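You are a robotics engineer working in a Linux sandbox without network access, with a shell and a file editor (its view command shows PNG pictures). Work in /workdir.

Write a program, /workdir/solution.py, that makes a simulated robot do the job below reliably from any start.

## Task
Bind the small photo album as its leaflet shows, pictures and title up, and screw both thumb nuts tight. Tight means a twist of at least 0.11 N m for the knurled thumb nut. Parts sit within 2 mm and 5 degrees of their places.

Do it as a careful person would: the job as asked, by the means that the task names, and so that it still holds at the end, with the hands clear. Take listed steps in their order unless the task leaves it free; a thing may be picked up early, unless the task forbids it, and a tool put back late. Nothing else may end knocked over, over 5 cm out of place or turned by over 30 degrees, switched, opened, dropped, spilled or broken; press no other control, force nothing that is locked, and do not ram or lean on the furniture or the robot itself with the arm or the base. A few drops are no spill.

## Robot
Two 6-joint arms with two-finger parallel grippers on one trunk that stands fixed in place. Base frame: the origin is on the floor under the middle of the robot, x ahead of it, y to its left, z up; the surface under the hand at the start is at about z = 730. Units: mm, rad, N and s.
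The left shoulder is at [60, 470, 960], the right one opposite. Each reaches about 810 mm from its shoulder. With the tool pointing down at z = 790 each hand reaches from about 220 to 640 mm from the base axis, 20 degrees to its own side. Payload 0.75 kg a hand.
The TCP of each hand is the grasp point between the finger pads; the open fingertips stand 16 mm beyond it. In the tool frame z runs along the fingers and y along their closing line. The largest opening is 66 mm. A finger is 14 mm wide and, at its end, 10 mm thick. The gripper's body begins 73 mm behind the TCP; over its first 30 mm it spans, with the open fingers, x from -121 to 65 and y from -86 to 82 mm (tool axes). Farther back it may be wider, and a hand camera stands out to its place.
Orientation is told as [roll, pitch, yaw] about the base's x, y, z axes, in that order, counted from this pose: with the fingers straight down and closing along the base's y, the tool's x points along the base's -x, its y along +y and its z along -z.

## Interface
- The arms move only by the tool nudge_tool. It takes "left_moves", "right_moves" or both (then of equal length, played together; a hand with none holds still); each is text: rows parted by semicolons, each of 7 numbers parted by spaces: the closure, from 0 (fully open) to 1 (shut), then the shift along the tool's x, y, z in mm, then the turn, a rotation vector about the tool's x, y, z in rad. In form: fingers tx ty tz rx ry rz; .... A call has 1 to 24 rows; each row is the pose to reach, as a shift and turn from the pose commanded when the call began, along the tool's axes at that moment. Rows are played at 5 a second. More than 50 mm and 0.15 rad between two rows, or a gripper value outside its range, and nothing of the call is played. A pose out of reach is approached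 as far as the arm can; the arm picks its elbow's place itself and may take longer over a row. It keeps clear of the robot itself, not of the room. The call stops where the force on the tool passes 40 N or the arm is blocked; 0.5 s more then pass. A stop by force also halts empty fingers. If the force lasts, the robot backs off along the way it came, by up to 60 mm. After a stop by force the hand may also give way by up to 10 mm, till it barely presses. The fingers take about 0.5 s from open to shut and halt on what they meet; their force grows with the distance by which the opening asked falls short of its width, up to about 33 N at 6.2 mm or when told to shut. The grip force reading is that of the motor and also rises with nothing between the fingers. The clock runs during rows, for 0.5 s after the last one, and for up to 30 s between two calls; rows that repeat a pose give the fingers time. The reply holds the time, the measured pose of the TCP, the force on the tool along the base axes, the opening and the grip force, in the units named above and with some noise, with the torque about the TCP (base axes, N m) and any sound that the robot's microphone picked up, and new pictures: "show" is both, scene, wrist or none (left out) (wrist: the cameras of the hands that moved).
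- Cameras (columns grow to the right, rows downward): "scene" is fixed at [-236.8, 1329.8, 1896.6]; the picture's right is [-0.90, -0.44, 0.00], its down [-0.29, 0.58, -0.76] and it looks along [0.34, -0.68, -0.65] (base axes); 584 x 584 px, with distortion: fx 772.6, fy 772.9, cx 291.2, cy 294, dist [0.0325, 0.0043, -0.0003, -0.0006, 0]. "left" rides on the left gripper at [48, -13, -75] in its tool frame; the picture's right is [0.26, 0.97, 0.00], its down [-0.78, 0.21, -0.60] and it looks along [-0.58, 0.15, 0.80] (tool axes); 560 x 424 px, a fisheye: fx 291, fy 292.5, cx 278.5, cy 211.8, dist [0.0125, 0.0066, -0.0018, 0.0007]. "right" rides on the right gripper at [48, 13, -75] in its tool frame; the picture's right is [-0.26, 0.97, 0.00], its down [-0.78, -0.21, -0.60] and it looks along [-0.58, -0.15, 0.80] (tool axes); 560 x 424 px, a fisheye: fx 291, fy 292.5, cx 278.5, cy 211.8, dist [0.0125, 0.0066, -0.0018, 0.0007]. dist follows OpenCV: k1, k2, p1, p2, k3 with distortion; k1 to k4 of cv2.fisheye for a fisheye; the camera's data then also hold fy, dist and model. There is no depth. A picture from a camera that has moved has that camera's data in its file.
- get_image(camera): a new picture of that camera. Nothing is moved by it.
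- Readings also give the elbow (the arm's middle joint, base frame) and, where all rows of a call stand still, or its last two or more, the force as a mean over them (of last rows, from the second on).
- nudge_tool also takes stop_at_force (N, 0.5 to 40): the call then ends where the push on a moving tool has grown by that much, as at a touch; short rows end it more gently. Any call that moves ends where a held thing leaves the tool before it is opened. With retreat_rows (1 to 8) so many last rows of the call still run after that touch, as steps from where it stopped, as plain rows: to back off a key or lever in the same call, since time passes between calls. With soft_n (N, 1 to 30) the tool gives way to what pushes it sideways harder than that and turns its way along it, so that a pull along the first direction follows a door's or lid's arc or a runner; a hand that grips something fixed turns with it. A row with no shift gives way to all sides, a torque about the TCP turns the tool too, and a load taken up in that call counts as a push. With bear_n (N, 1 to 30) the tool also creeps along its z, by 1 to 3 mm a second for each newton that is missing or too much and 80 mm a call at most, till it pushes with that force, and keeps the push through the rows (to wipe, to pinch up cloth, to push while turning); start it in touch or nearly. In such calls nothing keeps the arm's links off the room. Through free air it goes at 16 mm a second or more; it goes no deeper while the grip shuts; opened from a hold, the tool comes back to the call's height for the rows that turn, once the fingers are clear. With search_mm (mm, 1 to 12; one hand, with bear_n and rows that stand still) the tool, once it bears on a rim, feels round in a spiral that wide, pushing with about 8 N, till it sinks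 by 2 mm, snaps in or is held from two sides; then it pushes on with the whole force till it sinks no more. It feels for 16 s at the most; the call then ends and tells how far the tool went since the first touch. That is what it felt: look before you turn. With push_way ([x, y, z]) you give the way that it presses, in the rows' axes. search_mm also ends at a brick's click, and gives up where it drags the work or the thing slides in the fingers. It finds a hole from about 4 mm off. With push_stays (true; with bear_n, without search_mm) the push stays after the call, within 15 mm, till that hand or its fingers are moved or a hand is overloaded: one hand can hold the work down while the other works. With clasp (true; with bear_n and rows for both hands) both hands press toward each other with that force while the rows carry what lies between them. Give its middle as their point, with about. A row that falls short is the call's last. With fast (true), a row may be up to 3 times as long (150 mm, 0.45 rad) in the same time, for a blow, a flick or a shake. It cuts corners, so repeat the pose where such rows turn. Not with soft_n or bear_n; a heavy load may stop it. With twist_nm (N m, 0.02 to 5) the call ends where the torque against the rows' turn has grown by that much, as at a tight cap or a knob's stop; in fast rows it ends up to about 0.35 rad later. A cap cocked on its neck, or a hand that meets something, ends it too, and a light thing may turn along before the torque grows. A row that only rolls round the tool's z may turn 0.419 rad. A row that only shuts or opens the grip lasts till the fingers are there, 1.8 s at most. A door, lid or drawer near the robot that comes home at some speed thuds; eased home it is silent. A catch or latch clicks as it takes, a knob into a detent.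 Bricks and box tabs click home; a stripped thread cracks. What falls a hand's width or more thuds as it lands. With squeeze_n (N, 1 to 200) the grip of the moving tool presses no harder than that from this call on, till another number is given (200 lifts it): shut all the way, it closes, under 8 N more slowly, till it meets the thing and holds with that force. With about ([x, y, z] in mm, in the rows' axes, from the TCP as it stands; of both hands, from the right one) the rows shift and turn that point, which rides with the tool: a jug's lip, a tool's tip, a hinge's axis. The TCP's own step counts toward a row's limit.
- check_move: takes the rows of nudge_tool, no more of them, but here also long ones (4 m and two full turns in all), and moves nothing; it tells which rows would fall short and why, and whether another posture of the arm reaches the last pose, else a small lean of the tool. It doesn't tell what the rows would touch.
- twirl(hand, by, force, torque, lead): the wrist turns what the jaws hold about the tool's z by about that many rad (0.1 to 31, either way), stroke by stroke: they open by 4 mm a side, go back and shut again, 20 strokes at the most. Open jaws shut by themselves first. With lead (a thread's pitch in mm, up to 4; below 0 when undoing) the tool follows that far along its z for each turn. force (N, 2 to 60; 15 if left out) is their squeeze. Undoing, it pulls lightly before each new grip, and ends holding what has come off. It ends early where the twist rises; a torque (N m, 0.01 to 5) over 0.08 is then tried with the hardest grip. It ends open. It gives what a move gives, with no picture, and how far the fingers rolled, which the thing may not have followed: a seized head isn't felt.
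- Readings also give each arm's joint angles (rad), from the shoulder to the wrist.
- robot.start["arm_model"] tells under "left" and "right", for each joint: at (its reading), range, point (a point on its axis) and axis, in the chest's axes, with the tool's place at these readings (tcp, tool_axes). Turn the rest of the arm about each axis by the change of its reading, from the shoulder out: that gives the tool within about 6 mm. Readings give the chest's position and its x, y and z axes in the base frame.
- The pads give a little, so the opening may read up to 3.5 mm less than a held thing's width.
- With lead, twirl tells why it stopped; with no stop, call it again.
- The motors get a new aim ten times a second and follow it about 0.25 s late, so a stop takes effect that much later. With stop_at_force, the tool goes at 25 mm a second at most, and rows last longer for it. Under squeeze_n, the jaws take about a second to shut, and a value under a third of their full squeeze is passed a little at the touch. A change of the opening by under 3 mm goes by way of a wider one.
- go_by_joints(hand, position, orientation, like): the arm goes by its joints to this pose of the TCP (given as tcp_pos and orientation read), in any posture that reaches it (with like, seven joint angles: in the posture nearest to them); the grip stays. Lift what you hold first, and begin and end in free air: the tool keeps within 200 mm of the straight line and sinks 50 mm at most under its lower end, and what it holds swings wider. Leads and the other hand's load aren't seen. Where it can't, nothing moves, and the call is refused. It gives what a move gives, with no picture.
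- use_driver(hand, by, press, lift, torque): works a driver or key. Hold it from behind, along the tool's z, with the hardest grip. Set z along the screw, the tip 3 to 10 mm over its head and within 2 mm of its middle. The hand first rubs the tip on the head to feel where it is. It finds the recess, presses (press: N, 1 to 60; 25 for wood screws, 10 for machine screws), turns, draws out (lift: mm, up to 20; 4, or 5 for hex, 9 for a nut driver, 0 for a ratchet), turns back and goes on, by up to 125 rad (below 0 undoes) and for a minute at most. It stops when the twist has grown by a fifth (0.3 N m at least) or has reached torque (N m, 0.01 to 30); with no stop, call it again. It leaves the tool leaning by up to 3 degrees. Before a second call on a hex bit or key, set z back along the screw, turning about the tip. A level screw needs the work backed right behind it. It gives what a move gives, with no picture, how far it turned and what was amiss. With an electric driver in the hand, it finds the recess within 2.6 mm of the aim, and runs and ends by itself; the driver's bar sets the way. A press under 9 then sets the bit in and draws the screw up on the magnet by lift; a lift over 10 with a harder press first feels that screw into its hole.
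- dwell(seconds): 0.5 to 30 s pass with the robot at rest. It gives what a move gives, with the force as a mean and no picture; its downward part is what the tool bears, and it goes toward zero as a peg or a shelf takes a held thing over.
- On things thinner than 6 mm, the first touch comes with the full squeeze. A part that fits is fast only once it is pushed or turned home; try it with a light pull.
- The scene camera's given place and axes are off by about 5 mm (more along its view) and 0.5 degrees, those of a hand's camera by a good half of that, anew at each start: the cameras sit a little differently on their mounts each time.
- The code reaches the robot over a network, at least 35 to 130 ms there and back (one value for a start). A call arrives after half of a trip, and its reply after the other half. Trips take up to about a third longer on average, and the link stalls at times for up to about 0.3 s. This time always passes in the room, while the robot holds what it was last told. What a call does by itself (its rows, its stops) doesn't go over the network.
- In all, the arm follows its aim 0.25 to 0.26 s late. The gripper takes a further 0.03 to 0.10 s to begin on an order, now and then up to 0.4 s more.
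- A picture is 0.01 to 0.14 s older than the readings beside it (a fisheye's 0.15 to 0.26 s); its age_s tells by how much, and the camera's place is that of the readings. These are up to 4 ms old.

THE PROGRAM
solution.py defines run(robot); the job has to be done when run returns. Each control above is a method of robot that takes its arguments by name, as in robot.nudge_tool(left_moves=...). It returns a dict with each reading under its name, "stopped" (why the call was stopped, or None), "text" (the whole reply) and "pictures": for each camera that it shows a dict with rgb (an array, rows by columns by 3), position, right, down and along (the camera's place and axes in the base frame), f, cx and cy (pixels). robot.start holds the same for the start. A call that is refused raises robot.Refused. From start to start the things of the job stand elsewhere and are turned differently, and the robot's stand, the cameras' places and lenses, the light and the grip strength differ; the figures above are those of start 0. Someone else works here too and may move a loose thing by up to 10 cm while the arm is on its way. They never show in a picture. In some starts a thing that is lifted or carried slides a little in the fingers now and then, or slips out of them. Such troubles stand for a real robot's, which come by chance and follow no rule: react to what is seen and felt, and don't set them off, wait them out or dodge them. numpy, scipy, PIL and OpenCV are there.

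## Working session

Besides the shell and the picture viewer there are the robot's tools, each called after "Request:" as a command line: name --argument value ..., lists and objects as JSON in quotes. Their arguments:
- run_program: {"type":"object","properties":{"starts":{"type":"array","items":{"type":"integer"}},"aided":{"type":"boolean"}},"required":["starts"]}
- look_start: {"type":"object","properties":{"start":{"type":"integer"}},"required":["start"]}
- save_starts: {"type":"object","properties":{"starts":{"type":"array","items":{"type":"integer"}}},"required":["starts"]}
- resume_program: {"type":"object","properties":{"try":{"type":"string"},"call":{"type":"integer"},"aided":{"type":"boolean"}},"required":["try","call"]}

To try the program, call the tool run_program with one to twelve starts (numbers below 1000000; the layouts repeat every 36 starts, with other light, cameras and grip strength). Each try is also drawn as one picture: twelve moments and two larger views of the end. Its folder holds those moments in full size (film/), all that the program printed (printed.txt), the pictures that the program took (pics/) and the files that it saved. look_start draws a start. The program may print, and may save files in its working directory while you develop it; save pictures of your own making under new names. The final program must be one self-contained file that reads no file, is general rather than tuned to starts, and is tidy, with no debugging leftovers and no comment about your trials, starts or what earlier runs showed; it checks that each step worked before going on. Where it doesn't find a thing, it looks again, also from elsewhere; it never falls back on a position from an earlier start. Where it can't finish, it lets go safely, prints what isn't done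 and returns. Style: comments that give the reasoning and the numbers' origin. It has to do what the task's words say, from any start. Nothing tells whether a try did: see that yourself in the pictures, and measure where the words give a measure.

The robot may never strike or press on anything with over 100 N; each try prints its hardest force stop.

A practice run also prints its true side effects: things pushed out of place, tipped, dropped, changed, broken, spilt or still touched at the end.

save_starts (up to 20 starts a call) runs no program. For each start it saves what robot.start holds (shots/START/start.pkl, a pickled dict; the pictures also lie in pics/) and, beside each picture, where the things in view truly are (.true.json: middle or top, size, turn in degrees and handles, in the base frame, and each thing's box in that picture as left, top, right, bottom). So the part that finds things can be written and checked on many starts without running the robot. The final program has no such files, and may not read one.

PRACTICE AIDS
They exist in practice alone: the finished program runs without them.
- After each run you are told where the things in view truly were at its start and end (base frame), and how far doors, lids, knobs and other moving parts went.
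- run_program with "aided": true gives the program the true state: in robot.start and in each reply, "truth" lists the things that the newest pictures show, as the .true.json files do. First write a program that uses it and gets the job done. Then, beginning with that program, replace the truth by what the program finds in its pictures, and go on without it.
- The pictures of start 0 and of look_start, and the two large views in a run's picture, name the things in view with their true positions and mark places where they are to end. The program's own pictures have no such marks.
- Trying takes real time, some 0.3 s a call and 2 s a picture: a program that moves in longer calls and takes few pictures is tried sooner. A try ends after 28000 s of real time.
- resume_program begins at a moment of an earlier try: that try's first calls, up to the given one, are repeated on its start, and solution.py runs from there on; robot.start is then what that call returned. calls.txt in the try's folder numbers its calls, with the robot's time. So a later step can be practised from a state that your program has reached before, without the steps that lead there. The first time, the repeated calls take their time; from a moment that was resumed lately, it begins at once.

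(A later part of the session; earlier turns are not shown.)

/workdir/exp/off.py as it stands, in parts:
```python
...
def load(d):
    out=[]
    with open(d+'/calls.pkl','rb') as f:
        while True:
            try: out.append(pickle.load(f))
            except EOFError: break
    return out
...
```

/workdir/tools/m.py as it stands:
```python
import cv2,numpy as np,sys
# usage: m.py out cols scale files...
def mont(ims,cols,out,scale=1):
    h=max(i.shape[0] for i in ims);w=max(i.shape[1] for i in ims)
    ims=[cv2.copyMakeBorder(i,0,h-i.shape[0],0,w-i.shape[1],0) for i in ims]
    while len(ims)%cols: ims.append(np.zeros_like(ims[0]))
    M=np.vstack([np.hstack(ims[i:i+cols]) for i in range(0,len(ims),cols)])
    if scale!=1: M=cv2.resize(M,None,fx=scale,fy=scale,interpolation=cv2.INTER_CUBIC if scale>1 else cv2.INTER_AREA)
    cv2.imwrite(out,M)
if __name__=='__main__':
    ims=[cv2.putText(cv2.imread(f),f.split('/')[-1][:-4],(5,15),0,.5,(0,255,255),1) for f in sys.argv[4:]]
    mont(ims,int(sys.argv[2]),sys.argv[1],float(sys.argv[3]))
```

```bash
cd /workdir; cat src/h_scene.py src/j_survey.py
```

```text
# ----------------------------------------------------------------------------------- the scene

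PARTS_LEVEL = 747.0     # most parts lie on a rest, with their upper side at about this height
UNMOVED = spread(1.5, 1.5, 1, 0.02, 0.012, 0.015)       # how a part seems to move between postures


def shown(view, colour, points):
    """How likely each point is to show a material, and whether the picture holds it at all."""
    pixels = view.pixels(points).reshape(1, -1, 2)
    return sample(view.colour(colour), pixels)[0], sample(view.clear, pixels)[0] > 0


def share_shown(views, colour, points):
    likes, seen = np.hstack([shown(view, colour, points) for view in views])
    return (likes * seen).sum() / max(seen.sum(), len(points) / 5)


def plausible(fit):
    """Whether a part could rest there; the leaflet's drawings stand upright and higher."""
    lean = abs(fit.pose[2, 0]) if fit.shape is SPACER_STRIP else lean_of(fit.pose)
    return 715 < fit.pose[2, 3] < 800 and (fit.shape is NUT or lean < 0.7)


def sightings_in(view, shapes):
    """What a picture shows of these kinds of parts. The finds stay with the picture."""
    unsought = [shape for shape in shapes if shape not in view.sightings]
    plan = Plan(view, PARTS_LEVEL) if unsought else None
    for shape in unsought:
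        view.sightings[shape] = [Sighting(fit) for fit in find_in_view(shape, plan)
                                 if plausible(fit)]
    return [sighting for shape in shapes for sighting in view.sightings[shape]]


def jig_shown(view, place):
    """How clearly a picture shows pine around the back cover and posts on it, if it lies so."""
    rim = np.vstack([patch(190, 0, middle=(0, 42 * a)) for a in (-1, 1)])
    posts = [np.array([(x, HOLE_Y, z) for z in range(10, 33, 2)]) for x in (-HOLE_X, HOLE_X)]
    return (share_shown([view], "pine", carry(place, rim))
            * min(share_shown([view], "brass", carry(place, post)) for post in posts)) ** 2


def landmarks(views):
    """Sightings of the covers and pages, for a calibration; as yet they may differ by 45 mm."""
    shapes, chosen = [BACK_COVER, FRONT_COVER, *PAGES], []
    finds = [(view, sighting) for view in views for sighting in sightings_in(view, shapes)]
    for shape in shapes:
        own = sorted(((view, s, s.place()) for view, s in finds if s.key is shape),
                     key=lambda find: find[1].support)
        votes = np.array([jig_shown(view, place) if shape is BACK_COVER else sighting.support
                          for view, sighting, place in own])
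        if len(own) and votes.max() > 0.05:
            agree = np.array([[np.linalg.norm((a - b)[:2, 3]) < 45 and a[:3, 0] @ b[:3, 0] > 0.9
                               for *_, a in own] for *_, b in own])
            best = itertools.compress(own, agree[np.argmax(agree @ votes)])
            chosen += {view: sighting for view, sighting, _ in best}.values()
    return chosen


class Ground:
    """Where the pictures have shown free table and pine wood; newer pictures outweigh older."""

    CELL = 3.0
    SPOTS = grid(np.arange(100, 790, CELL), np.arange(-520, 680, CELL))

    def __init__(self):
        self.free, self.pine, self.table = np.zeros((3, *self.SPOTS.shape[:2]), np.float32)

    def add(self, view):
        eye = view.pose[:3, 3] - (0, 0, TABLE)
        slant = np.linalg.norm(self.SPOTS[..., :2] - eye[:2], axis=2) / eye[2]
        trust = np.clip(1.4 - slant, 0, 0.7)        # none beyond 55 degrees off the plumb
        for height in (TABLE + 15, TABLE + 1):      # a rest's top and foot
            pixels = view.pixels(self.SPOTS + (0, 0, height))
            weight = trust * sample(view.clear, pixels)
            pine, bare = (sample(view.colour(name), pixels) for name in ("pine", "bare"))
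            self.pine += weight * bare * (pine - 2 * (bare - pine) - self.pine) / 2
        self.free += weight * (sample(view.colour("table"), pixels) - self.free)
        # The table is what lies between the larger patches of its wood.
        wood = cv2.findNonZero(np.uint8(cv2.blur(self.free, (9, 9)) > 0.6))
        if wood is not None:
            cv2.fillConvexPoly(self.table, cv2.convexHull(wood), 1)

    def cells(self, points):
        """The indices of the cells that hold these points."""
        index = np.int32((points[..., :2] - self.SPOTS[0, 0, :2]) / self.CELL + 0.5)
        return tuple(np.clip(index[..., 1 - k], 0, self.free.shape[k] - 1) for k in (0, 1))

    def rests(self, jig):
        """Pose and length of each rest: the rectangle that takes in most pine and least table."""
        pine, found = self.pine * self.table, []
        pine[self.cells(carry(jig, patch(260, 104, step=2)))] = -0.3
        for length in REST_LENGTHS:
            size = (round(length / self.CELL) | 1, round(REST_WIDTH / self.CELL) | 1)
            best, place = 0.1 * size[0] * size[1], None
            for turned, place_of in turned_maps(pine, pine > 0.3, self.SPOTS, (self.CELL,) * 2,
                                                (40, 16), 1.5):
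                _, score, _, cell = cv2.minMaxLoc(box_sum(turned, size))
                if score > best:
                    best, place = score, raised(place_of(*cell), TABLE)
            if place is not None:
                found.append((place, length))
                pine[self.cells(carry(place, patch(length + 12, REST_WIDTH + 12, step=2)))] = -0.3
        return found


def same_spot(shape, place, other):
    if shape is NUT:
        return np.linalg.norm((place - other)[:2] @ (0, 0, NUT_HEIGHT / 2, 1)) < 14
    return overlap(place, other, shape.width) > 0.45


class Part:
    """A loose part as it was last seen."""

    def __init__(self, shape, place):
        self.shape, self.support = shape, 0
        self.seen = False       # by the latest pictures
        self.laid = False       # where it lies, by the robot
        self.riders = []        # the parts that came up with it when it was lifted
        self.put_at(place)

    def put_at(self, place):
        self.pose, self.covariance, self.views = place, spread(5, 5, 5, 0.1, 0.1, 0.1), []

    def take_over(self, fit):
        """Adopts a new fit, but keeps the pictures that showed the part better."""
        before = self.middle
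        self.pose, self.covariance, self.seen = fit.pose, fit.covariance, True
        moved = np.linalg.norm(self.middle - before)
        if moved > 5 or fit.support > 0.4 * self.support:
            self.support, self.views = fit.support, fit.views
        self.laid = self.laid and moved < 20

    @property
    def middle(self):
        return carry(self.pose, (0, 0, self.shape.height / 2))

    @property
    def may_be_rolled(self):
        """Whether a spacer may lean sideways, which the pictures hardly show.

        Rolled by over 11 degrees, its diagonal, it turns on in the jaws and levers the posts over.
        Only one that rests on two different heights can lie so, unless it was laid there with care.
        """
        pitch, roll = abs(self.pose[2, :2])
        return self.shape is SPACER_STRIP and not self.laid and (pitch > 0.035 or roll > 0.26)

    def is_at(self, place):
        return same_spot(self.shape, place, self.pose)

    def gap_over(self, points):
        """How far the part's underside is above each point; NaN where it isn't above or below."""
        up = self.pose[2, :3]
        own = carry(inverse(self.pose), points)
        gaps = -own[:, 2] / up[2]
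        inside = (abs(own + gaps[:, None] * up)[:, :2] < (LENGTH / 2, self.shape.width / 2)).all(1)
        return np.where(inside, gaps, np.nan)

    def meets(self, other):
        """Whether the two overlap as seen from above."""
        return other is not self and any(
            np.isfinite(flat.gap_over(carry(part.pose, part.shape.top(3)))).any()
            for flat, part in ((self, other), (other, self)) if flat.shape is not NUT)

    def is_wedged_in(self, page):
        """Whether this is a spacer that runs over a page's board and on under its photos."""
        if self.shape is not SPACER_STRIP or not page.shape.is_page:
            return False
        points = carry(self.pose, patch(LENGTH - 4, 6, SPACER, 2))
        x, y, _ = carry(inverse(page.pose), points).T
        board, photos = (points[(abs(x) < 80) & (low < y) & (y < high)]
                         for low, high in ((13, 27), (-24, 5)))
        return (len(board) > 15 and len(photos) > 40 and bool(self.views)
                and share_shown(self.views, "grey", board) > 0.6
                and share_shown(self.views, "grey", photos) < 0.2)

    def lies_on(self, other):
        """Whether this part is in the way of lifting another."""
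        if not self.meets(other):
            return False
        if self.is_wedged_in(other) or other.is_wedged_in(self):
            return self.shape.is_page
        if self in other.riders or other in self.riders:
            return self in other.riders
        if self.shape is NUT:
            return other.gap_over(self.middle[None])[0] < 0
        points = carry(other.pose, other.shape.top(3) * (1, 1, 0.5))
        gaps = self.gap_over(points) + self.shape.thickness / 2
        shared = np.isfinite(gaps)
        if shared.sum() < 3:
            return False
        evidence = np.clip(gaps[shared].mean() / 5, -1, 1)
        # Where a spacer meets a leaf, the colour tells better than the heights which is on top.
        for spacer, leaf, sign in ((self, other, 1), (other, self, -1)):
            if spacer.shape is SPACER_STRIP and leaf.shape not in (SPACER_STRIP, NUT):
                for view in spacer.views:
                    grey, seen = shown(view, "grey", points[shared])
                    evidence += sign * ((2 * grey - 1) * seen).sum() / (len(grey) + 40)
        return evidence > 0


class Scene:
    """The jig, the rests and the parts that are not yet on the posts."""

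    def __init__(self, jig):
        self.jig = flat_pose(*jig[:2, 3], JIG_TOP, yaw_of(jig))
        self.ground, self.rests, self.parts = Ground(), [], []
        self.stacked = []       # the leaves on the posts
        self.nutted = {}        # for each post that has a nut, by its x: whether that is tight

    @property
    def stack_height(self):
        """The height at which the next leaf will rest; a spacer is as thick as the photos."""
        return COVER + sum(shape.thickness for shape in self.stacked)

    @property
    def next_shape(self):
        return (LEAVES + [NUT])[len(self.stacked)]

    @property
    def free_post(self):
        return -HOLE_X if HOLE_X in self.nutted else HOLE_X

    def seats(self, shape):
        """The poses in which a part of this kind is in its place, if its turn were now."""
        if shape is NUT:
            return [self.post(self.free_post) @ flat_pose(0, 0, -NUT_SINKS, yaw)
                    for yaw in np.arange(12) * np.pi / 6]
        seat = self.jig @ pose((0, HOLE_Y - shape.hole_y, self.stack_height))
        return [seat, seat @ HALF_TURN] if shape is SPACER_STRIP else [seat]

    def post(self, x):
        """The pose of a post's tip."""
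        return self.jig @ pose((x, HOLE_Y, POST_TOP))

    def offsets(self, shape, place):
        """For each hole of a part at this pose: its distance from its post, and its height over
        the place where it belongs."""
        seat = min(self.seats(shape), key=lambda seat: -seat[:3, 0] @ place[:3, 0])
        misses = carry(place, shape.holes) - carry(seat, shape.holes)
        return np.linalg.norm(misses[:, :2], axis=1), misses[:, 2]

    def is_threaded(self, shape, place):
        """Whether the part whose turn it is has the posts through its holes, if it lies so."""
        aside, above = self.offsets(shape, place)
        if shape is NUT:    # one that stands beside the post is 8 mm from it at least
            return shape is self.next_shape and aside[0] < 6 and above[0] < NUT_SINKS + 2
        return (shape is self.next_shape and aside.max() < 3 and place[2, 2] > 0.95
                and -5 < above.min() and above.max() < POST_TOP - self.stack_height - 3)

    def is_over_seat(self, part):
        """Whether a loose part reaches over the stack."""
        points = carry(inverse(self.jig), carry(part.pose, part.shape.top()))
        over = (abs(points[:, :2]) < (LENGTH / 2 + 2, LEAF_WIDTH / 2 + 2)).all(1)
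        return (over & (points[:, 2] > self.stack_height + 1)).any()

    def surface(self, without):
        """Points, a millimetre apart, on the upper side of everything but one part."""
        fixtures = [(raised(self.jig, TABLE - JIG_TOP), JIG)]
        fixtures += [(place, rest_patches(length)) for place, length in self.rests]
        points = [carry(place, patch(length, width, height, 1, middle))
                  for place, patches in fixtures for length, width, height, middle in patches]
        # Beside a spacer the photos of the page below stand as high as the spacer will.
        top = self.stacked[-1] if self.stacked else BACK_COVER
        top = PAGES[0] if top.is_page else BACK_COVER
        things = [(top, raised(self.jig, self.stack_height - top.thickness))]
        things += [(NUT, self.post(x)) for x in self.nutted]
        things += [(part.shape, part.pose) for part in self.parts if part is not without]
        return np.vstack(points + [carry(place, shape.top(1)) for shape, place in things])

    def wedge_in(self, part):
        """The spacer, if any, that is stuck in a part."""
        return next((other for other in self.parts if other.is_wedged_in(part)), None)

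    def burden_of(self, part):
        """The first part, if any, that lies on a part or on the spacer that is stuck in it."""
        wedge = self.wedge_in(part)
        return next((other for other in self.parts if other is not part
                     and (other.lies_on(part) or wedge and other.lies_on(wedge))), None)

    def rider(self, part, lifted, view):
        """The neighbour, if any, that has come up with a part that is now at the pose `lifted`."""
        for other in filter(part.meets, self.parts):
            up, down = (Fit(other.shape, [view], move @ other.pose, spread(4, 4, 4, 0.1, 0.1, 0.05))
                        for move in (lifted @ inverse(part.pose), np.eye(4)))
            say('  rider?', other.shape.name, 'up %.0f %.2f down %.0f %.2f' % (up.support, up.share, down.support, down.share))  # dbg
            if (believable(up) and up.share > 0.45 and up.support > 1.3 * down.support
                    and not other.is_wedged_in(part)):
                return other
        return None

    def of(self, shape):
        return [part for part in self.parts if part.shape is shape]

    def update(self, views):
        """Takes in new pictures, made with empty hands."""
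        shapes, due = dict.fromkeys(LEAVES[len(self.stacked):] + [NUT]), self.next_shape
        for view in views:
            self.ground.add(view)
            sightings_in(view, shapes)
        self.rests = self.ground.rests(self.jig)
        parts = [part for shape in shapes for part in self.revise(shape, views)]
        if due in BLANKS and not any(part.shape is due and part.seen for part in parts):
            if blanks := self.revise(BLANKS[due], views):
                parts = blanks + [part for part in parts if part.shape is not due]
        self.parts = [part for part in parts if not self.is_mirage(part, parts)]

    def revise(self, shape, views):
        """The parts of one kind: those that the pictures confirm or at least don't rule out."""
        known, fits, found = self.of(shape), [], []
        finds = [(view, sighting) for view in views for sighting in sightings_in(view, [shape])]
        for view, sighting in sorted(finds, key=lambda find: -find[1].support):
            guess = sighting.place()
            on_table = self.ground.table[self.ground.cells(guess[:3, 3])]
            if on_table and not any(same_spot(shape, guess, fit.pose) for _, fit in fits):
                fit = confirmed(shape, views, guess, first_doubt(view, guess), shape is NUT)
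                fits += [(fit.support, fit)] if fit else []
        # What is known of a part counts too, unless a fresh find explains the pictures better.
        for part in known:
            part.seen = False
            fit = confirmed(shape, views, part.pose, part.covariance + UNMOVED)
            fits += [(1.2 * fit.support, fit)] if fit else []
        for _, fit in sorted(fits, key=lambda entry: -entry[0]):
            if not any(part.is_at(fit.pose) for part in found):
                found.append(next((part for part in known
                                   if part.is_at(fit.pose) and part not in found),
                                  Part(shape, fit.pose)))
                found[-1].take_over(fit)
        unseen = [part for part in known if part not in found
                  and not any(other.is_at(part.pose) for other in found)
                  and share_shown(views, "bare", carry(part.pose, shape.core)) < 0.35 + 0.3 * (shape is NUT)]
        parts = sorted(found, key=lambda part: -part.support) + unseen
        return parts if shape in (SPACER_STRIP, NUT) else parts[:1]

    def is_mirage(self, part, parts):
        """Whether a find is a part that is in its place already, or a spot in a photo."""
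        if part.shape is SPACER_STRIP and self.stacked:
            top = self.seats(SPACER_STRIP)[0]
            below = part.middle[2] < top[2, 3] - 1 or self.stacked[-1] is SPACER_STRIP
            aside = np.linalg.norm(carry(inverse(top), part.middle)[1:])
            return below and part.is_at(top) and aside < 9
        if part.shape is NUT:
            on_post = any(part.is_at(self.post(x)) for x in self.nutted)
            around = part.middle + ring(6) * 6
            return on_post or any((leaf.gap_over(around) > -PAGE_PHOTOS).all()
                                  for leaf in parts if leaf.shape.is_page)
        return False


def confirmed(shape, views, guess, doubt, any_way_up=False):
    """A fit to the four pictures that show a spot best, if two of them bear it out."""
    def worth(view):
        seen = shown(view, "bare", carry(guess, shape.top(10)))[1].mean()
        return seen / np.linalg.norm(view.pose[:3, 3] - guess[:3, 3]) ** 2 if seen > 0.25 else 0

    views = sorted(filter(worth, views), key=worth)[-4:]
    if len(views) < 2:
        return None
    fit = Fit(shape, views, guess, doubt)
    if any_way_up and believable(fit):
        fit = fit_nut(views, fit.pose)
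    least = (8, 0.5) if shape is NUT else (12, 0.25)
    agreeing = sum(w.sum() > least[0] and w.mean() > least[1] for w in fit.weights if len(w))
    solid = share_shown(views, "bare", carry(fit.pose, shape.core)) < 0.2
    if shape.is_blank:      # photos or a title would take up two fifths of one half
        halves = [carry(fit.pose, patch(150, 24, shape.thickness, middle=(0, y))) for y in (-9, 9)]
        solid = all(share_shown(views, shape.colour, half) > 0.8 for half in halves)
    return fit if believable(fit) and plausible(fit) and agreeing >= 2 and solid else None
# ------------------------------------------------------------------------------ looking around

# Stations of the tool as x and y from the jig, height, yaw and tilt; y and yaw are mirrored for
# the right arm. The camera looks back past the fingers, away from the side that its yaw tells.
OVERVIEW = [(-75, 330, 980, np.pi, -0.25), (65, 330, 980, np.pi, -0.2), (185, 300, 960, np.pi, 0),
            (65, 480, 980, np.pi / 2, -0.1), (65, 330, 980, np.pi / 2, 0),
            (65, 170, 960, np.pi / 2, 0)]
AT_THE_JIG = [(0, 20, 880, np.pi / 2, 0), (0, 40, 860, np.pi / 2, 0.3),
              (30, 10, 880, -np.pi / 2, -0.2), (50, 40, 900, np.pi, 0)]
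AHEAD = np.array([335.0, 0.0])      # the middle of the space that both arms reach


class Hands:
    """Both arms. They take turns, because one that is close by bends the other's way."""

    def __init__(self, robot):
        self.arms = [Arm(robot, side) for side in ("left", "right")]
        self.arm, self.priors = self.arms[1], {}
        for arm in self.arms:
            arm.take_aim()

    def use(self, arm):
        if arm is not self.arm:
            self.arm.park()
            self.arm = arm

    def look_from(self, x, y, z, yaw, tilt):
        """A picture from this station or the nearest within reach, in a list; else none."""
        arm = self.arm
        home = np.array([360, 0.6 * arm.kinematics.shoulder[1]])
        for share, swerve in itertools.product(np.arange(0, 0.9, 0.08), (0, 0.3, -0.3)):
            place = tool_pose(*((x, y) + share * (home - (x, y))), z, yaw + swerve, tilt)
            if arm.reaches(place):
                arm.travel(place)
                return [arm.look()]
        return []

    def tour(self, arm, stations, origin):
        """Pictures from some stations. The table ends sooner on the right than on the left."""
        self.use(arm)
        arm.grip(FULL_OPENING)
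        side, scale = (1, 1.0) if arm.side == "left" else (-1, 0.55)
        return [view for x, y, z, yaw, tilt in stations for view in
                self.look_from(origin[0] + x, origin[1] + side * scale * y, z, side * yaw, tilt)]

    def gauge_camera(self, views):
        """Learns a camera's place on the tool and its colour cast from its first pictures."""
        arm = self.arm
        arm.kinematics.errors[10:], information = calibrate_mount(views)
        prior = np.diag(ERROR_SIGMA ** -2.0)
        prior[10:, 10:] = np.linalg.inv(np.linalg.inv(information)
                                        + spread(0.3, 0.3, 0.3, 0.001, 0.001, 0.001))
        self.priors[arm.kinematics] = (arm.kinematics.errors.copy(), prior)
        for view in views:
            view.refresh()
        arm.cast = colour_cast(views)
        for view in views:
            view.balance(arm.cast)

    def survey(self):
        """Looks over the table with both hands, learns the arms' errors and finds the parts."""
        views, origin = [], AHEAD
        for arm in self.arms:
            own = self.tour(arm, OVERVIEW, origin)
            self.gauge_camera(own)
            views += own
            origin = self.find_jig(views, origin)[:2, 3]
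            views += self.tour(arm, AT_THE_JIG, origin)
        scene = Scene(self.find_jig(views, origin))
        scene.update(views)
        return scene

    def find_jig(self, views, origin):
        """Calibrates the arms with these pictures, and with more if they don't show the jig."""
        for shift in ((0, -120), (60, 100), (-40, -200), None):
            sightings = landmarks(views)
            if sum(sighting.key is BACK_COVER for sighting in sightings) >= 2:
                places = calibrate(self.priors, sightings)
                say('calibrated', len(sightings), 'misfit', np.percentile([s.misfit for s in sightings], [50, 80, 95]), show(places[BACK_COVER]))  # dbg
                for view in views:
                    view.refresh()
                return places[BACK_COVER]
            if shift:
                views += self.tour(self.arm, OVERVIEW[-2:] + AT_THE_JIG[-1:], origin + shift)
        raise Setback("the jig with the back cover isn't to be seen")

    def look_at(self, scene, spot):
        """Looks at a spot from three sides, with the arm that is nearer to it."""
        self.use(min(self.arms, key=lambda arm: np.linalg.norm(arm.kinematics.shoulder - spot)
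                     - 60 * (arm is self.arm)))
        self.arm.grip(FULL_OPENING)
        toward = self.arm.kinematics.shoulder - spot
        yaws = np.arctan2(toward[1], toward[0]) + np.array([-0.9, 0, 0.9])
        scene.update([view for yaw in yaws for view in self.look_from(
            spot[0] + 60 * np.cos(yaw), spot[1] + 60 * np.sin(yaw), 910, yaw, 0)])

    def search(self, scene, attempt):
        """Looks over the whole table again, each time from other places and other sides."""
        shift = 45 * ring(5)[2 * attempt % 5, :2]
        stations = [(x, y, z - 40, yaw + 0.5 * (-1) ** attempt, tilt) for x, y, z, yaw, tilt in OVERVIEW]
        stations += [(0, 330, 920, 0, 0), (0, 130, 920, 0.3, 0), (170, 90, 920, 2.4, 0.2)]
        for arm in sorted(self.arms, key=lambda arm: arm is not self.arm):
            scene.update(self.tour(arm, stations, scene.jig[:2, 3] + shift))
```

```bash
cd /workdir; cat src/d_shapes.py; sed -n 1,236p src/e_fitting.py
```

```text
# ------------------------------------------------------------------------------ the parts' shapes

# A part's origin is the middle of its underside. For the leaves x runs along the length, and +y
# is the side of the holes. The sizes were measured on the parts.
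TABLE, JIG_TOP = 730.0, 744.0
LENGTH, LEAF_WIDTH, SPACER_WIDTH = 170.0, 58.0, 15.0
HOLE_X, HOLE_Y, HOLE_RADIUS = 60.0, 21.5, 3.0
PAGE_BOARD, PAGE_PHOTOS, SPACER, COVER = 2.0, 5.0, 3.0, 4.0     # heights
POST_TOP = 36.0                                                 # over the back cover's underside
NUT_WIDTH, NUT_HEIGHT, NUT_HEAD = 17.0, 13.0, 8.5               # the head's middle is that high
NUT_RIMS = ((7.6, 13.0), (8.5, 12.1), (8.5, 4.5), (5.5, 0.0))   # radius and height
NUT_SINKS = 3.5                                                 # over a post's tip, to the thread

# What an edge looks like: a step where the part's colour ends, the start of a white border, a
# thin bright line, or the mere end of a colour.
OUTLINE, WHITE, LINE, HUE = range(4)


def rectangle(x0, x1, y0, y1, z, look, wall=0.0, step=4.0, inward=False):
    """Edge points as rows of place (3), outward direction (2), look and the wall's height."""
    rows = []
    for start, end, outward in (((x0, y0), (x1, y0), (0, -1)), ((x0, y1), (x1, y1), (0, 1)),
                                ((x0, y0), (x0, y1), (-1, 0)), ((x1, y0), (x1, y1), (1, 0))):
        length = np.hypot(*np.subtract(end, start))
        count = max(5, int(length / step))
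        for share in np.linspace(2.5 / length, 1 - 2.5 / length, count):
            spot = np.add(start, np.subtract(end, start) * share)
            rows.append([*spot, z, *np.multiply(outward, -1 if inward else 1), look, wall])
    return rows


def ring(count):
    """Level directions, evenly spaced."""
    angles = np.arange(count) * 2 * np.pi / count
    return np.column_stack([np.cos(angles), np.sin(angles), np.zeros(count)])


def holes(y, thickness):
    return [[x + HOLE_RADIUS * c, y + HOLE_RADIUS * s, thickness, -c, -s, OUTLINE, thickness]
            for x in (-HOLE_X, HOLE_X) for c, s, _ in ring(10)]


def patch(length, width, z=0.0, step=4.0, middle=(0, 0)):
    """Points that cover a level rectangle."""
    spans = [at + np.linspace(-size / 2, size / 2, int(size / step) + 2)
             for at, size in zip(middle, (length, width))]
    return grid(*spans, z).reshape(-1, 3)


class Shape:
    """What is known of a kind of flat part: its size, its colour and the edges that show."""

    def __init__(self, name, colour, width, thickness, edges, hole_y=HOLE_Y, length=LENGTH):
        self.name, self.colour, self.hole_y = name, colour, hole_y
        self.length, self.width, self.thickness = length, width, thickness
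        self.is_page, self.is_blank = name.endswith("page"), name.endswith("face down")
        self.height = PAGE_PHOTOS if self.is_page else thickness
        edges = np.array(edges, float)
        self.points, self.looks, self.walls = edges[:, :3], edges[:, 5], edges[:, 6]
        self.outward = np.column_stack([edges[:, 3:5], np.zeros(len(edges))])
        self.holes = np.array([(x, hole_y, 0) for x in (-HOLE_X, HOLE_X)])
        # Points that are sure to show the part's own colour.
        self.core = patch(length - 10, 2, thickness, middle=(0, 0.9 * hole_y))

    def edges_from(self, eye):
        """The edge points for an eye, their outward and lengthwise directions, and which show."""
        points = self.points.copy()
        sight = eye - points
        facing = (sight * self.outward).sum(1) / np.maximum(sight[:, 2], 1)
        # A wall that faces the camera ends at its foot. On a page it is much darker than the top,
        # which makes two close edges, and the raised photos hide the far edges beside them.
        points[:, 2] -= self.walls * ((facing > 0) == (sight[:, 2] > 0))
        usable = (sight[:, 2] > 10) | (self is SPACER_STRIP)    # a spacer's two sides are alike
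        if self.is_page:
            hidden = (facing < -0.6) & (points[:, 1] < 10)
            usable &= (self.looks != OUTLINE) | ((facing < 0.15) & ~hidden)
        return points, self.outward, np.cross((0, 0, 1), self.outward), usable

    def top(self, step=4.0, margin=0.0):
        """Points that cover the part's upper side, or reach over it by a margin."""
        points = patch(self.length + 2 * margin, self.width + 2 * margin, self.thickness, step)
        points[(points[:, 1] < 8.5) & self.is_page, 2] = PAGE_PHOTOS
        return points


class Nut(Shape):
    """A thumb nut is round and may lie any way up, so its edges are those of its silhouette."""

    RIMS = np.vstack([ring(48) * radius + (0, 0, height) for radius, height in NUT_RIMS])

    def __init__(self):
        super().__init__("thumb nut", "brass", NUT_WIDTH, NUT_HEIGHT,
                         [[0, 0, 0, 0, 0, HUE, 0]] * 32, 0.0, NUT_WIDTH)
        self.holes, self.core = np.zeros((1, 3)), ring(6) * 3 + (0, 0, NUT_HEAD)

    def edges_from(self, eye):
        sight = unit(np.array([0, 0, NUT_HEAD]) - eye)
        outward = ring(len(self.looks)) @ np.linalg.svd(sight[None])[2][::-1]
        rays = self.RIMS - eye
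        points = self.RIMS[np.argmax(rays @ outward.T / (rays @ sight)[:, None], 0)]
        return points, outward, np.cross(sight, outward), np.ones(len(points), bool)

    def top(self, step=4.0, margin=0.0):
        layers = np.vstack([patch(*[NUT_WIDTH + 2 * margin] * 2, z, step)
                            for z in np.linspace(4, NUT_HEIGHT, int(9 / step) + 2)])
        return layers[np.hypot(*layers[:, :2].T) <= NUT_WIDTH / 2 + margin]


def board_outline(width, thickness):
    return rectangle(-LENGTH / 2, LENGTH / 2, -width / 2, width / 2, thickness, OUTLINE, thickness)


def page_shape(colour):
    photos = [row for x in (-54, 0, 54) for row in
              rectangle(x - 25.5, x + 25.5, -25.4, 7.6, PAGE_PHOTOS, WHITE, step=6, inward=True)]
    return Shape(colour + " page", colour, LEAF_WIDTH, PAGE_BOARD,
                 board_outline(LEAF_WIDTH, PAGE_BOARD) + photos + holes(HOLE_Y, PAGE_BOARD))


PAGES = [page_shape(colour) for colour in ("blue", "orange", "yellow", "green")]
BACK_COVER = Shape("back cover", "brown", LEAF_WIDTH, COVER, board_outline(LEAF_WIDTH, COVER))
FRONT_COVER = Shape("front cover", "brown", LEAF_WIDTH, COVER,
                    board_outline(LEAF_WIDTH, COVER) + holes(HOLE_Y, COVER)
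                    + rectangle(-54, 54, -20.7, 2.0, COVER, LINE))
SPACER_STRIP = Shape("spacer", "grey", SPACER_WIDTH, SPACER,
                     board_outline(SPACER_WIDTH, SPACER) + holes(0, SPACER), hole_y=0.0)
NUT = Nut()
# A leaf that has slipped from the fingers may land face down, and then shows a plain board.
BLANKS = {leaf: Shape(leaf.name + " face down", leaf.colour, LEAF_WIDTH, leaf.thickness,
                      board_outline(LEAF_WIDTH, leaf.thickness) + holes(HOLE_Y, leaf.thickness))
          for leaf in [*PAGES, FRONT_COVER]}

# The leaflet's order, from the back cover up.
LEAVES = [shape for page in PAGES for shape in (page, SPACER_STRIP)] + [FRONT_COVER]

# The wooden fixtures, as level patches: length, width, height above the table and middle.
REST_WIDTH, REST_LENGTHS, REST_BOARD, RAIL_HEIGHT = 92.0, (430.0, 156.0), 6.0, 16.0
JIG = [(210, 92, 14, (0, 0))] + [piece for a in (-1, 1) for piece in (
    (35, 10, 19, (a * 62.5, 34.5)), (35, 10, 19, (a * 62.5, -34.5)),    # blocks beside the cover
    (10, 40, 19, (a * 90, 0)), (24, 26, 16, (a * 117, 0)),              # end block and bracket
    (5, 5, JIG_TOP - TABLE + POST_TOP, (a * HOLE_X, HOLE_Y)))]


def rest_patches(length):
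    """A rest is a board with a rail along each side."""
    rails = [(length, 12, RAIL_HEIGHT, (0, y)) for y in (-40, 40)]
    return [(length, REST_WIDTH, REST_BOARD, (0, 0))] + rails
# ------------------------------------------------------------------ fitting a shape to pictures

class Edges:
    """The places in one picture where a shape's edges may be, near where a pose puts them."""

    def __init__(self, view, shape, place, covariance):
        self.view = view
        points, outward, along, usable = shape.edges_from(carry(inverse(place), view.pose[:3, 3]))
        to_camera = inverse(view.pose) @ place
        pixels, beside, beyond = (view.lens(carry(to_camera, points + way))
                                  for way in (0, 0.1 * along, 0.1 * outward))
        normals = (beside - pixels)[:, ::-1] * (1, -1)
        normals *= (np.sign(((beyond - pixels) * normals).sum(1))
                    / (np.linalg.norm(normals, axis=1) + 1e-9))[:, None]
        usable &= sample(view.clear, pixels[None])[0] > 0
        self.index = np.flatnonzero(usable)
        self.points, self.normals = points[usable], normals[usable]
        self.reach = 2.0
        self.found, self.strength = np.zeros((2, len(self.points), 3))
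        # How far each edge moves across its line with a step of the pose.
        steps = np.vstack([np.zeros(3), np.eye(3) * 0.01])[:, None]
        across = (view.lens(carry(to_camera, self.points + steps)) * self.normals).sum(2)
        shifts = (across[1:] - across[0]).T / 0.01
        self.slopes = np.hstack([shifts, np.cross(self.points, shifts)])
        if usable.any():
            sigma = np.sqrt(((self.slopes @ covariance) * self.slopes).sum(1))
            self.search(shape, pixels[usable], shape.looks[usable], np.minimum(2 + 2.2 * sigma, 30))

    def search(self, shape, pixels, looks, reaches):
        """Keeps the three best edges on the line across each point."""
        self.reach = np.percentile(reaches, 80)
        offsets = np.arange(-np.ceil(reaches.max()) - 3, np.ceil(reaches.max()) + 3.1, 0.5)
        lines = pixels[:, None] + offsets[:, None] * self.normals[:, None]
        aside = 1.2 * self.normals[:, None, ::-1] * (1, -1)
        rgb, own = (sum(sample(image, lines + k * aside) for k in (-1, 0, 1)) / 3
                    for image in (self.view.rgb, self.view.colour(shape.colour)))
        rgb /= self.view.level

        def at(values, shift):
            return values[:, 6 + shift:len(offsets) - 6 + shift]

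        red, green, blue = cv2.split(rgb)
        white, light = np.minimum(np.minimum(red, green), blue), (red + green + blue) / 3
        signal = np.choose(looks.astype(int)[:, None], [
            np.sqrt(sum((at(tone, 1) - at(tone, -1)) ** 2 for tone in (red, green, blue))),
            2 * (at(white, 1) - at(white, -1)),
            2 * at(light, 0) - at(light, 3) - at(light, -3),
            (at(own, -2) - at(own, 2)) / 3])
        inside = np.maximum(at(own, -3), at(own, -5))
        ends = inside * (1 - np.minimum(at(own, 4), at(own, 6)))
        gate = np.choose(looks.astype(int)[:, None], [
            ends,
            np.clip((at(white, 3) - 0.9) / 0.3, 0, 1) * np.clip(3 * inside, 0.3, 1),
            np.minimum(at(own, 6), at(own, -6)) / 2 + 0.5,
            ends])
        clear = sample(self.view.clear, lines) > 0
        score = np.clip(signal / 0.12, 0, 1) * gate * at(clear, 2) * at(clear, -2)
        score *= np.abs(at(offsets[None], 0)) <= reaches[:, None]
        score = score[:, 1:-1] * ((signal[:, 1:-1] >= signal[:, :-2])
                                  & (signal[:, 1:-1] > signal[:, 2:]))
        best = np.argsort(-score, axis=1)[:, :3]
        self.strength = np.take_along_axis(score, best, 1)
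        self.found = offsets[6] + 0.5 * peak_places(signal, best + 1)

    def match(self, step, scale):
        """After a step of the pose: for each point, the likeliest edge's distance and weight."""
        misses = self.found - (self.slopes @ step)[:, None]
        weights = self.strength / (1 + (misses / scale) ** 2) ** 2
        rows, best = np.arange(len(misses)), weights.argmax(1)
        return misses[rows, best], weights[rows, best]


class Fit:
    """The pose that best lays a shape's edges on those of some pictures, given a first guess.

    `support` counts the edge points that were found and `share` is their part of those in view.
    Steps and covariances are along the part's own axes.
    """

    def __init__(self, shape, views, guess, covariance):
        self.shape, self.views, self.pose = shape, views, guess
        prior, doubt = np.linalg.inv(covariance), covariance
        for done in (1, 2, 3):
            self.edges = [Edges(view, shape, self.pose, doubt) for view in views]
            gone, step = step_between(guess, self.pose), np.zeros(6)
            # Far edges count at first; then the scale narrows to a pixel.
            for scale in np.geomspace(max(e.reach for e in self.edges) * 0.8, 1.2, 7):
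                self.information, pull = np.zeros((6, 6)), np.zeros(6)
                for edges in self.edges:
                    misses, weights = edges.match(step, scale)
                    weighted = edges.slopes.T * weights / max(scale / 2, 1) ** 2
                    self.information += weighted @ edges.slopes
                    pull += weighted @ misses
                self.covariance = np.linalg.inv(self.information + prior)
                step = step + self.covariance @ (pull - prior @ (gone + step))
            self.pose = stepped(self.pose, step)
            self.weights = [edges.match(step, 1.8)[1] for edges in self.edges]
            self.support = sum(weights.sum() for weights in self.weights)
            self.share = self.support / max(1, sum(map(len, self.weights)))
            if self.share < 0.15:
                break
            doubt = 2 * self.covariance + covariance * 0.1 ** done

    def share_of(self, chosen):
        """The share that was found of some of the shape's points, and how many were in view."""
        weights = np.concatenate([w[chosen[e.index]] for w, e in zip(self.weights, self.edges)])
        return weights.sum() / max(1, len(weights)), len(weights)


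class Plan:
    """A picture redrawn as seen from straight above, on a level plane, 2 mm to a cell."""

    CELL = 2.0

    def __init__(self, view, height):
        eye = view.pose[:3, 3]
        reach = 1.6 * (eye[2] - height)     # to about 60 degrees off the plumb line
        span = np.arange(-reach, reach, self.CELL)
        self.view, self.spots = view, grid(span + eye[0], span + eye[1], height)
        self.pixels = np.float32(view.pixels(self.spots))
        self.seen = np.float32(sample(view.clear, self.pixels) > 0)
        self.bare = self.colour("bare")

    def colour(self, name):
        return sample(self.view.colour(name), self.pixels) * self.seen

    def bars(self, colour, width, most):
        """Poses of the likeliest bars of this colour and width and of the leaves' length.

        Bare table counts against a bar; what is hidden or covered by other parts counts neither
        way, and the same colour beside or beyond it counts against it.
        """
        own = self.colour(colour)
        layers = np.dstack([own - self.bare, own])
        steps = (5.0, 2.0 if width < 30 else 3.0)
        size = (round(LENGTH / steps[0]) | 1, round(width / steps[1]) - 1 | 1)
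        peaks = []
        marked = cv2.blur(own, (5, 5)) > 0.7
        for turned, place_of in turned_maps(layers, marked, self.spots, steps, (26, 8), 5):
            fill, near, far = (box_sum(turned[..., k], (size[0] + 2 * a, size[1] + 2 * b))
                               for k, a, b in ((0, 0, 0), (1, 1, 1), (1, 3, 4)))
            score = (fill - 1.2 * (far - near)) * steps[0] * steps[1] / (LENGTH * width)
            tops = (score > 0.22) & (score >= cv2.dilate(score, np.ones((5, 15))))
            peaks += [(score[y, x], place_of(x, y)) for y, x in np.argwhere(tops)]
        chosen = []
        for _, bar in sorted(peaks, key=lambda peak: -peak[0]):
            if len(chosen) < most and not any(overlap(bar, other, width) > 0.6 for other in chosen):
                chosen.append(bar)
        return chosen

    def dots(self, colour):
        """Poses of the spots of this colour that are about as large as a thumb nut."""
        own = self.colour(colour)
        score = cv2.GaussianBlur(own, (0, 0), 2) - cv2.blur(own, (19, 19))
        tops = (score > 0.5) & (score >= cv2.dilate(score, np.ones((11, 11))))
        return [pose(spot) for spot in self.spots[tops][:6]]


def box_sum(image, size):
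    return cv2.boxFilter(image, -1, size, normalize=False, borderType=cv2.BORDER_CONSTANT)


def turned_maps(image, marked, spots, steps, margin, degrees):
    """The marked part of a map, redrawn at each yaw with cells of the given two sizes in mm.

    With each drawing comes a function that tells the pose of one of its cells.
    """
    marks = np.argwhere(marked)[:, ::-1]
    if len(marks) < 40:
        return
    cell = spots[0, 1, 0] - spots[0, 0, 0]
    image = cv2.blur(image, (2, 2), anchor=(0, 0))
    for yaw in np.radians(np.arange(0, 180, degrees)):
        axes = turn((0, 0, yaw))[:2, :2] * steps / cell
        cells = marks @ np.linalg.inv(axes).T
        low, high = cells.min(0) - margin, cells.max(0) + margin
        warp = np.column_stack([axes, axes @ low])

        def place_of(x, y, warp=warp, yaw=yaw):
            return flat_pose(*(spots[0, 0] + np.r_[warp @ (x, y, 1) + 0.5, 0] * cell), yaw)

        yield cv2.warpAffine(image, warp, tuple(np.int32(high - low).tolist()),
                             flags=cv2.INTER_LINEAR | cv2.WARP_INVERSE_MAP), place_of


def overlap(place, other, width):
    """The share of a bar's middle line that runs within another bar, seen from above."""
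    line = carry(place, np.linspace(-LENGTH / 2, LENGTH / 2, 18)[:, None] * (1, 0, 0))
    line = (line - other[:3, 3]) @ turn((0, 0, yaw_of(other)))
    return np.mean((abs(line[:, 0]) < LENGTH / 2 + 30) & (abs(line[:, 1]) < 0.6 * width))


HALF_TURN = pose(rotation=(0, 0, np.pi))


def first_doubt(view, place):
    """How far a part may be from a guess made on a level plane: mostly along the line of sight."""
    sight = carry(inverse(place), view.pose[:3, 3])
    sight = np.r_[sight / sight[2], 0, 0, 0]
    return spread(4, 2, 1, 0.12, 0.1, 0.03) + np.outer(sight, sight) * 9 ** 2


def find_in_view(shape, plan):
    """The fits of a kind of part that one picture bears out, the best first."""
    if shape is NUT:
        marks = [raised(dot, NUT_HEIGHT - NUT_HEAD) for dot in plan.dots(shape.colour)]
    elif shape.is_page:
        # The photos break up a page's colour, so it is found by the plain strip with the holes.
        marks = [bar @ flip @ pose((0, -18.5, 0)) for bar in plan.bars(shape.colour, 21, 2)
                 for flip in (np.eye(4), HALF_TURN)]
    else:
        marks = plan.bars(shape.colour, shape.width, 6 if shape is SPACER_STRIP else 3)
        marks += [bar @ HALF_TURN for bar in marks if shape is not SPACER_STRIP]
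    guesses = [raised(mark, -shape.thickness) for mark in marks]
    fits = [Fit(shape, [plan.view], guess, first_doubt(plan.view, guess)) for guess in guesses]
    return sorted(filter(believable, fits), key=lambda fit: -fit.support)


def believable(fit):
    """Whether enough of a shape's edges were found, and those that tell it from look-alikes."""
    shape = fit.shape
    if fit.support < (8 if shape is NUT else 25) or fit.share < (0.25 if shape is SPACER_STRIP else 0.35):
        return False
    if shape.is_page or shape is FRONT_COVER:
        share, count = fit.share_of(shape.looks != OUTLINE)
        return share > 0.3 and count >= 10
    return True


def fit_nut(views, guess):
    """Tries a nut upright, on its side and on its head; upright wins unless it fits worse."""
    middle = carry(guess, (0, 0, NUT_HEAD))
    ways = [(0, 0), (0, np.pi)] + [(yaw, np.pi / 2) for yaw in np.arange(8) * np.pi / 4]
    fits = [Fit(NUT, views, flat_pose(*middle, yaw) @ pose(rotation=(0, tip, 0))
                @ pose((0, 0, -NUT_HEAD)), spread(4, 4, 4, 0.12, 0.12, 0.01)) for yaw, tip in ways]
    return max(fits, key=lambda fit: fit.support * (1.1 if fit is fits[0] else 1))
```

```bash
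cd /workdir; cat exp/w1.py exp/off.py tools/ed.py; python - <<'EOF'
import json,glob
for k in (19,20,24,27,28,32,33):
    f=sorted(glob.glob(f'shots/{k}/pics/*scene*.true.json'))[0]
    d=json.load(open(f))
    d=d if isinstance(d,list) else d.get('things',d)
    print(k,[(t['name'],t.get('centre') or t.get('top'),t.get('size')) for t in d if not any(w in t['name'] for w in ('page','spacer','nut','cover'))])
EOF
```

```text
import json,glob,numpy as np
# all spacer/page pairs that overlap in plan, from the saved true places
for k in range(36):
    T={}
    for f in glob.glob(f'/workdir/shots/{k}/pics/*.true.json'):
        d=json.load(open(f)); d=d if isinstance(d,list) else d.get('things',d)
        for t in d: T[(t['name'],tuple(t['centre']))]=t
    T=list(T.values())
    for p in T:
        if not (p['name'].endswith('album page') or 'front cover' in p['name']): continue
        a=np.radians(p['yaw']); R=np.array([[np.cos(a),np.sin(a)],[-np.sin(a),np.cos(a)]])
        for s in T:
            if s['name']!='album spacer': continue
            c=R@(np.array(s['centre'][:2])-p['centre'][:2]); b=np.radians(s['yaw']-p['yaw'])
            pts=c+np.array([(x,y) for x in np.arange(-85,86,2.) for y in(-7,0,7)])@np.array([[np.cos(b),np.sin(b)],[-np.sin(b),np.cos(b)]])
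            n=((abs(pts[:,0])<81)&(pts[:,1]>-27)&(pts[:,1]<8.5)).sum()
            flat=s['tilt']==0 and p['tilt']==0 and s['centre'][2]<=p['centre'][2]-3
            if n and not flat and abs(s['centre'][2]-p['centre'][2])<16: print(k,p['name'][:6],'tilt',p['tilt'],p['foot_top_z'],'| sp',c.round(),round((np.degrees(b)+90)%180-90),'tilt',s['tilt'],s['foot_top_z'],'n',n)
"""Offline views of a recorded run: R=Run('022_start6'); R.view(call); R.scene (after survey); R.arms"""
import sys,pickle,os,glob; sys.path.insert(0,'/workdir')
import lib
from lib import *
np.set_printoptions(precision=1,suppress=True,linewidth=200)
def load(d):
    out=[]
    with open(d+'/calls.pkl','rb') as f:
        while True:
            try: out.append(pickle.load(f))
            except EOFError: break
    return out
class Run:
    def __init__(s,name,fresh=False):
        s.d=d='/workdir/runs/'+name; s.C=load(d); s.start=s.C[0][3]; s.n=0; s.offline=True; s.Refused=RuntimeError
        files=sorted(glob.glob(d+'/pics/*.png'),key=lambda f:int(os.path.basename(f).split('_')[0])); files=[f for f in files if int(os.path.basename(f).split('_')[0])>0]
        s.file=dict(zip([c[0] for c in s.C[1:] if c[3]['pictures']],files))
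        lib.LIVE[0]=s
        if os.path.exists(d+'/cal.pkl') and not fresh:
            s.arms=[Arm(s,h) for h in('left','right')]
            cal,jig=pickle.load(open(d+'/cal.pkl','rb'))
            for a,(e,c) in zip(s.arms,cal): a.kinematics.errors,a.cast=e,c
            s.scene=Scene(jig)
        else:
            s.hands=Hands(s); s.arms=s.hands.arms; s.scene=s.hands.survey()
            pickle.dump(([(a.kinematics.errors,a.cast) for a in s.arms],s.scene.jig),open(d+'/cal.pkl','wb'))
    def reply(s,n):
        r=s.C[n][3]
        return dict(r,pictures={k:dict(p,rgb=cv2.imread(s.file[n])[...,::-1].copy()) for k,p in r['pictures'].items()})
    def nudge_tool(s,**a):
        if a.get('show'):
            s.n=min(n for n in s.file if n>s.last); s.last=s.n
        else: s.n=min(s.n+1,min(n for n in s.file if n>s.last)-1)
        return s.reply(s.n) if a.get('show') else s.C[s.n][3]
    last=0
    go_by_joints=nudge_tool
    def arm_at(s,n):
        a=s.C[n][2]; arm=s.arms[(a.get('hand') or ('left' if 'left_moves' in a else 'right'))=='right']; arm.read(s.C[n][3]); return arm
    def view(s,n):
        arm=s.arm_at(n); v=View(arm.kinematics,s.reply(n)['pictures'][arm.side],arm.joints,arm.opening); v.balance(arm.cast); v.number=n; return v
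    def views(s,a,b): return [s.view(n) for n in s.file if a<=n<=b]
def sub(f,a,b,c=1):
    f='/workdir/src/'+f.replace('.py','')+'.py'; s=open(f).read(); assert s.count(a)>=1,(f,a); assert c==0 or s.count(a)==c,(f,a,s.count(a)); open(f,'w').write(s.replace(a,b))
def between(f,a,b,new):
    """replaces from the start of a up to (not including) b; b None = end of file"""
    f='/workdir/src/'+f.replace('.py','')+'.py'; s=open(f).read(); assert s.count(a)==1,(f,a,s.count(a)); i=s.index(a); j=len(s) if b is None else s.index(b,i+1); open(f,'w').write(s[:i]+new+s[j:])
19 [('pink mailer right inner wall', [370.0, 368.0, 731.0], None), ('pink mailer right wall top', [370.0, 398.0, 731.0], None)]
20 []
24 [('pink mailer right inner wall', [370.0, 518.0, 731.0], None), ('pink mailer right wall top', [370.0, 548.0, 731.0], None)]
27 [('pink mailer right inner wall', [369.0, 368.0, 731.0], None), ('pink mailer right wall top', [369.0, 398.0, 731.0], None)]
28 [('pink mailer right inner wall', [320.0, 518.0, 731.0], None)]
32 [('pink mailer right inner wall', [420.0, 368.0, 731.0], None), ('pink mailer right wall top', [420.0, 398.0, 731.0], None)]
33 [('pink mailer right inner wall', [369.0, 418.0, 731.0], None)]
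```

```bash
cd /workdir; python - <<'EOF'
import json,glob
for k in (19,20,24,27,28,32,33):
    S={}
    for f in sorted(glob.glob(f'shots/{k}/pics/*.true.json')):
        d=json.load(open(f))
        d=d if isinstance(d,list) else d.get('things',d)
        for t in d: S[t['name']]=t
    print(k,[(n,t.get('centre'),t.get('foot_top_z'),t.get('size_mm') or t.get('footprint')) for n,t in S.items() if any(w in n for w in ('leaflet','jig'))])
print(S.keys()); print([t for n,t in S.items() if 'leaflet' in n])
EOF
ls runs/028_start19/ runs/028_start19/film | head -30
```

```text
19 []
20 []
24 []
27 []
28 []
32 []
33 []
dict_keys(['blue album page', 'album spacer', 'orange album page', 'yellow album page', 'green album page', 'album front cover', 'knurled thumb nut', 'album back cover', 'spacer rest', 'page rest', 'pink mailer right inner wall'])
[]
runs/028_start19/:
cal.pkl
calls.pkl
calls.txt
film
film.png
pics
printed.txt
say.txt
solution.py

runs/028_start19/film:
00_0s.png
01_20s.png
02_37s.png
03_57s.png
04_80s.png
05_96s.png
06_119s.png
07_158s.png
08_191s.png
09_228s.png
10_268s.png
11_314s.png
```

View /workdir/shots/19/pics/000_scene.png

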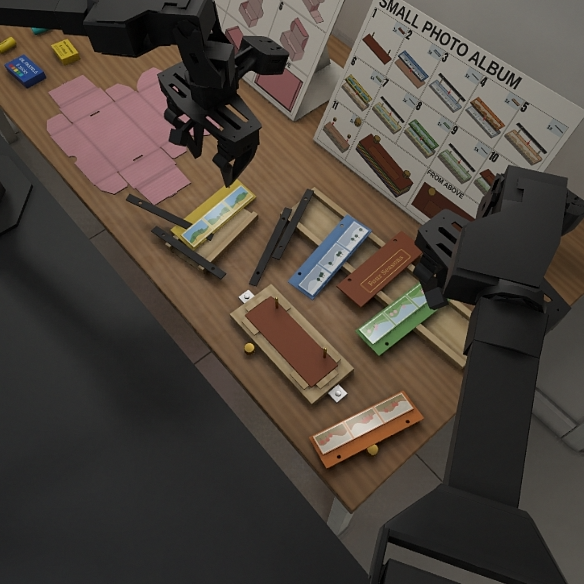

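```bash
cd /workdir; python - <<'EOF'
import json,numpy as np
c=json.load(open('shots/19/pics/000_scene.json'))
print({k:v for k,v in c.items() if k!='rgb'})
def ray(u,v): return np.array(c['right'])*(u-c['cx'])/c['f']+np.array(c['down'])*(v-c['cy'])/c['f']+np.array(c['along'])
p=np.array(c['position'])
for uv in ((315,140),(420,222),(292,120)):
    r=ray(*uv); print((p+r*(730-p[2])/r[2]).round())
r=ray(376,0)
for z in (850,900,950,1000): print((p+r*(z-p[2])/r[2]).round())
EOF
python tools/m.py /tmp/a.png 4 0.6 shots/{20,24,27,28,32,33,0,17}/pics/000_scene.png
```

```text
{'position': [71.2, -363.7, 1611.6], 'right': [0.7512, -0.66, 0.0], 'down': [-0.571, -0.6499, -0.5015], 'along': [0.331, 0.3768, -0.8651], 'f': 579.1, 'cx': 291.2, 'cy': 294.0, 'fy': 579.3, 'dist': [0.0325, 0.0043, -0.0003, -0.0006, 0], 'model': 'radial', 'age_s': 0.038}
[690. 266. 730.]
[696. -22. 730.]
[693. 341. 730.]
[983. 397. 850.]
[923. 347. 900.]
[863. 297. 950.]
[ 803.  248. 1000.]
```

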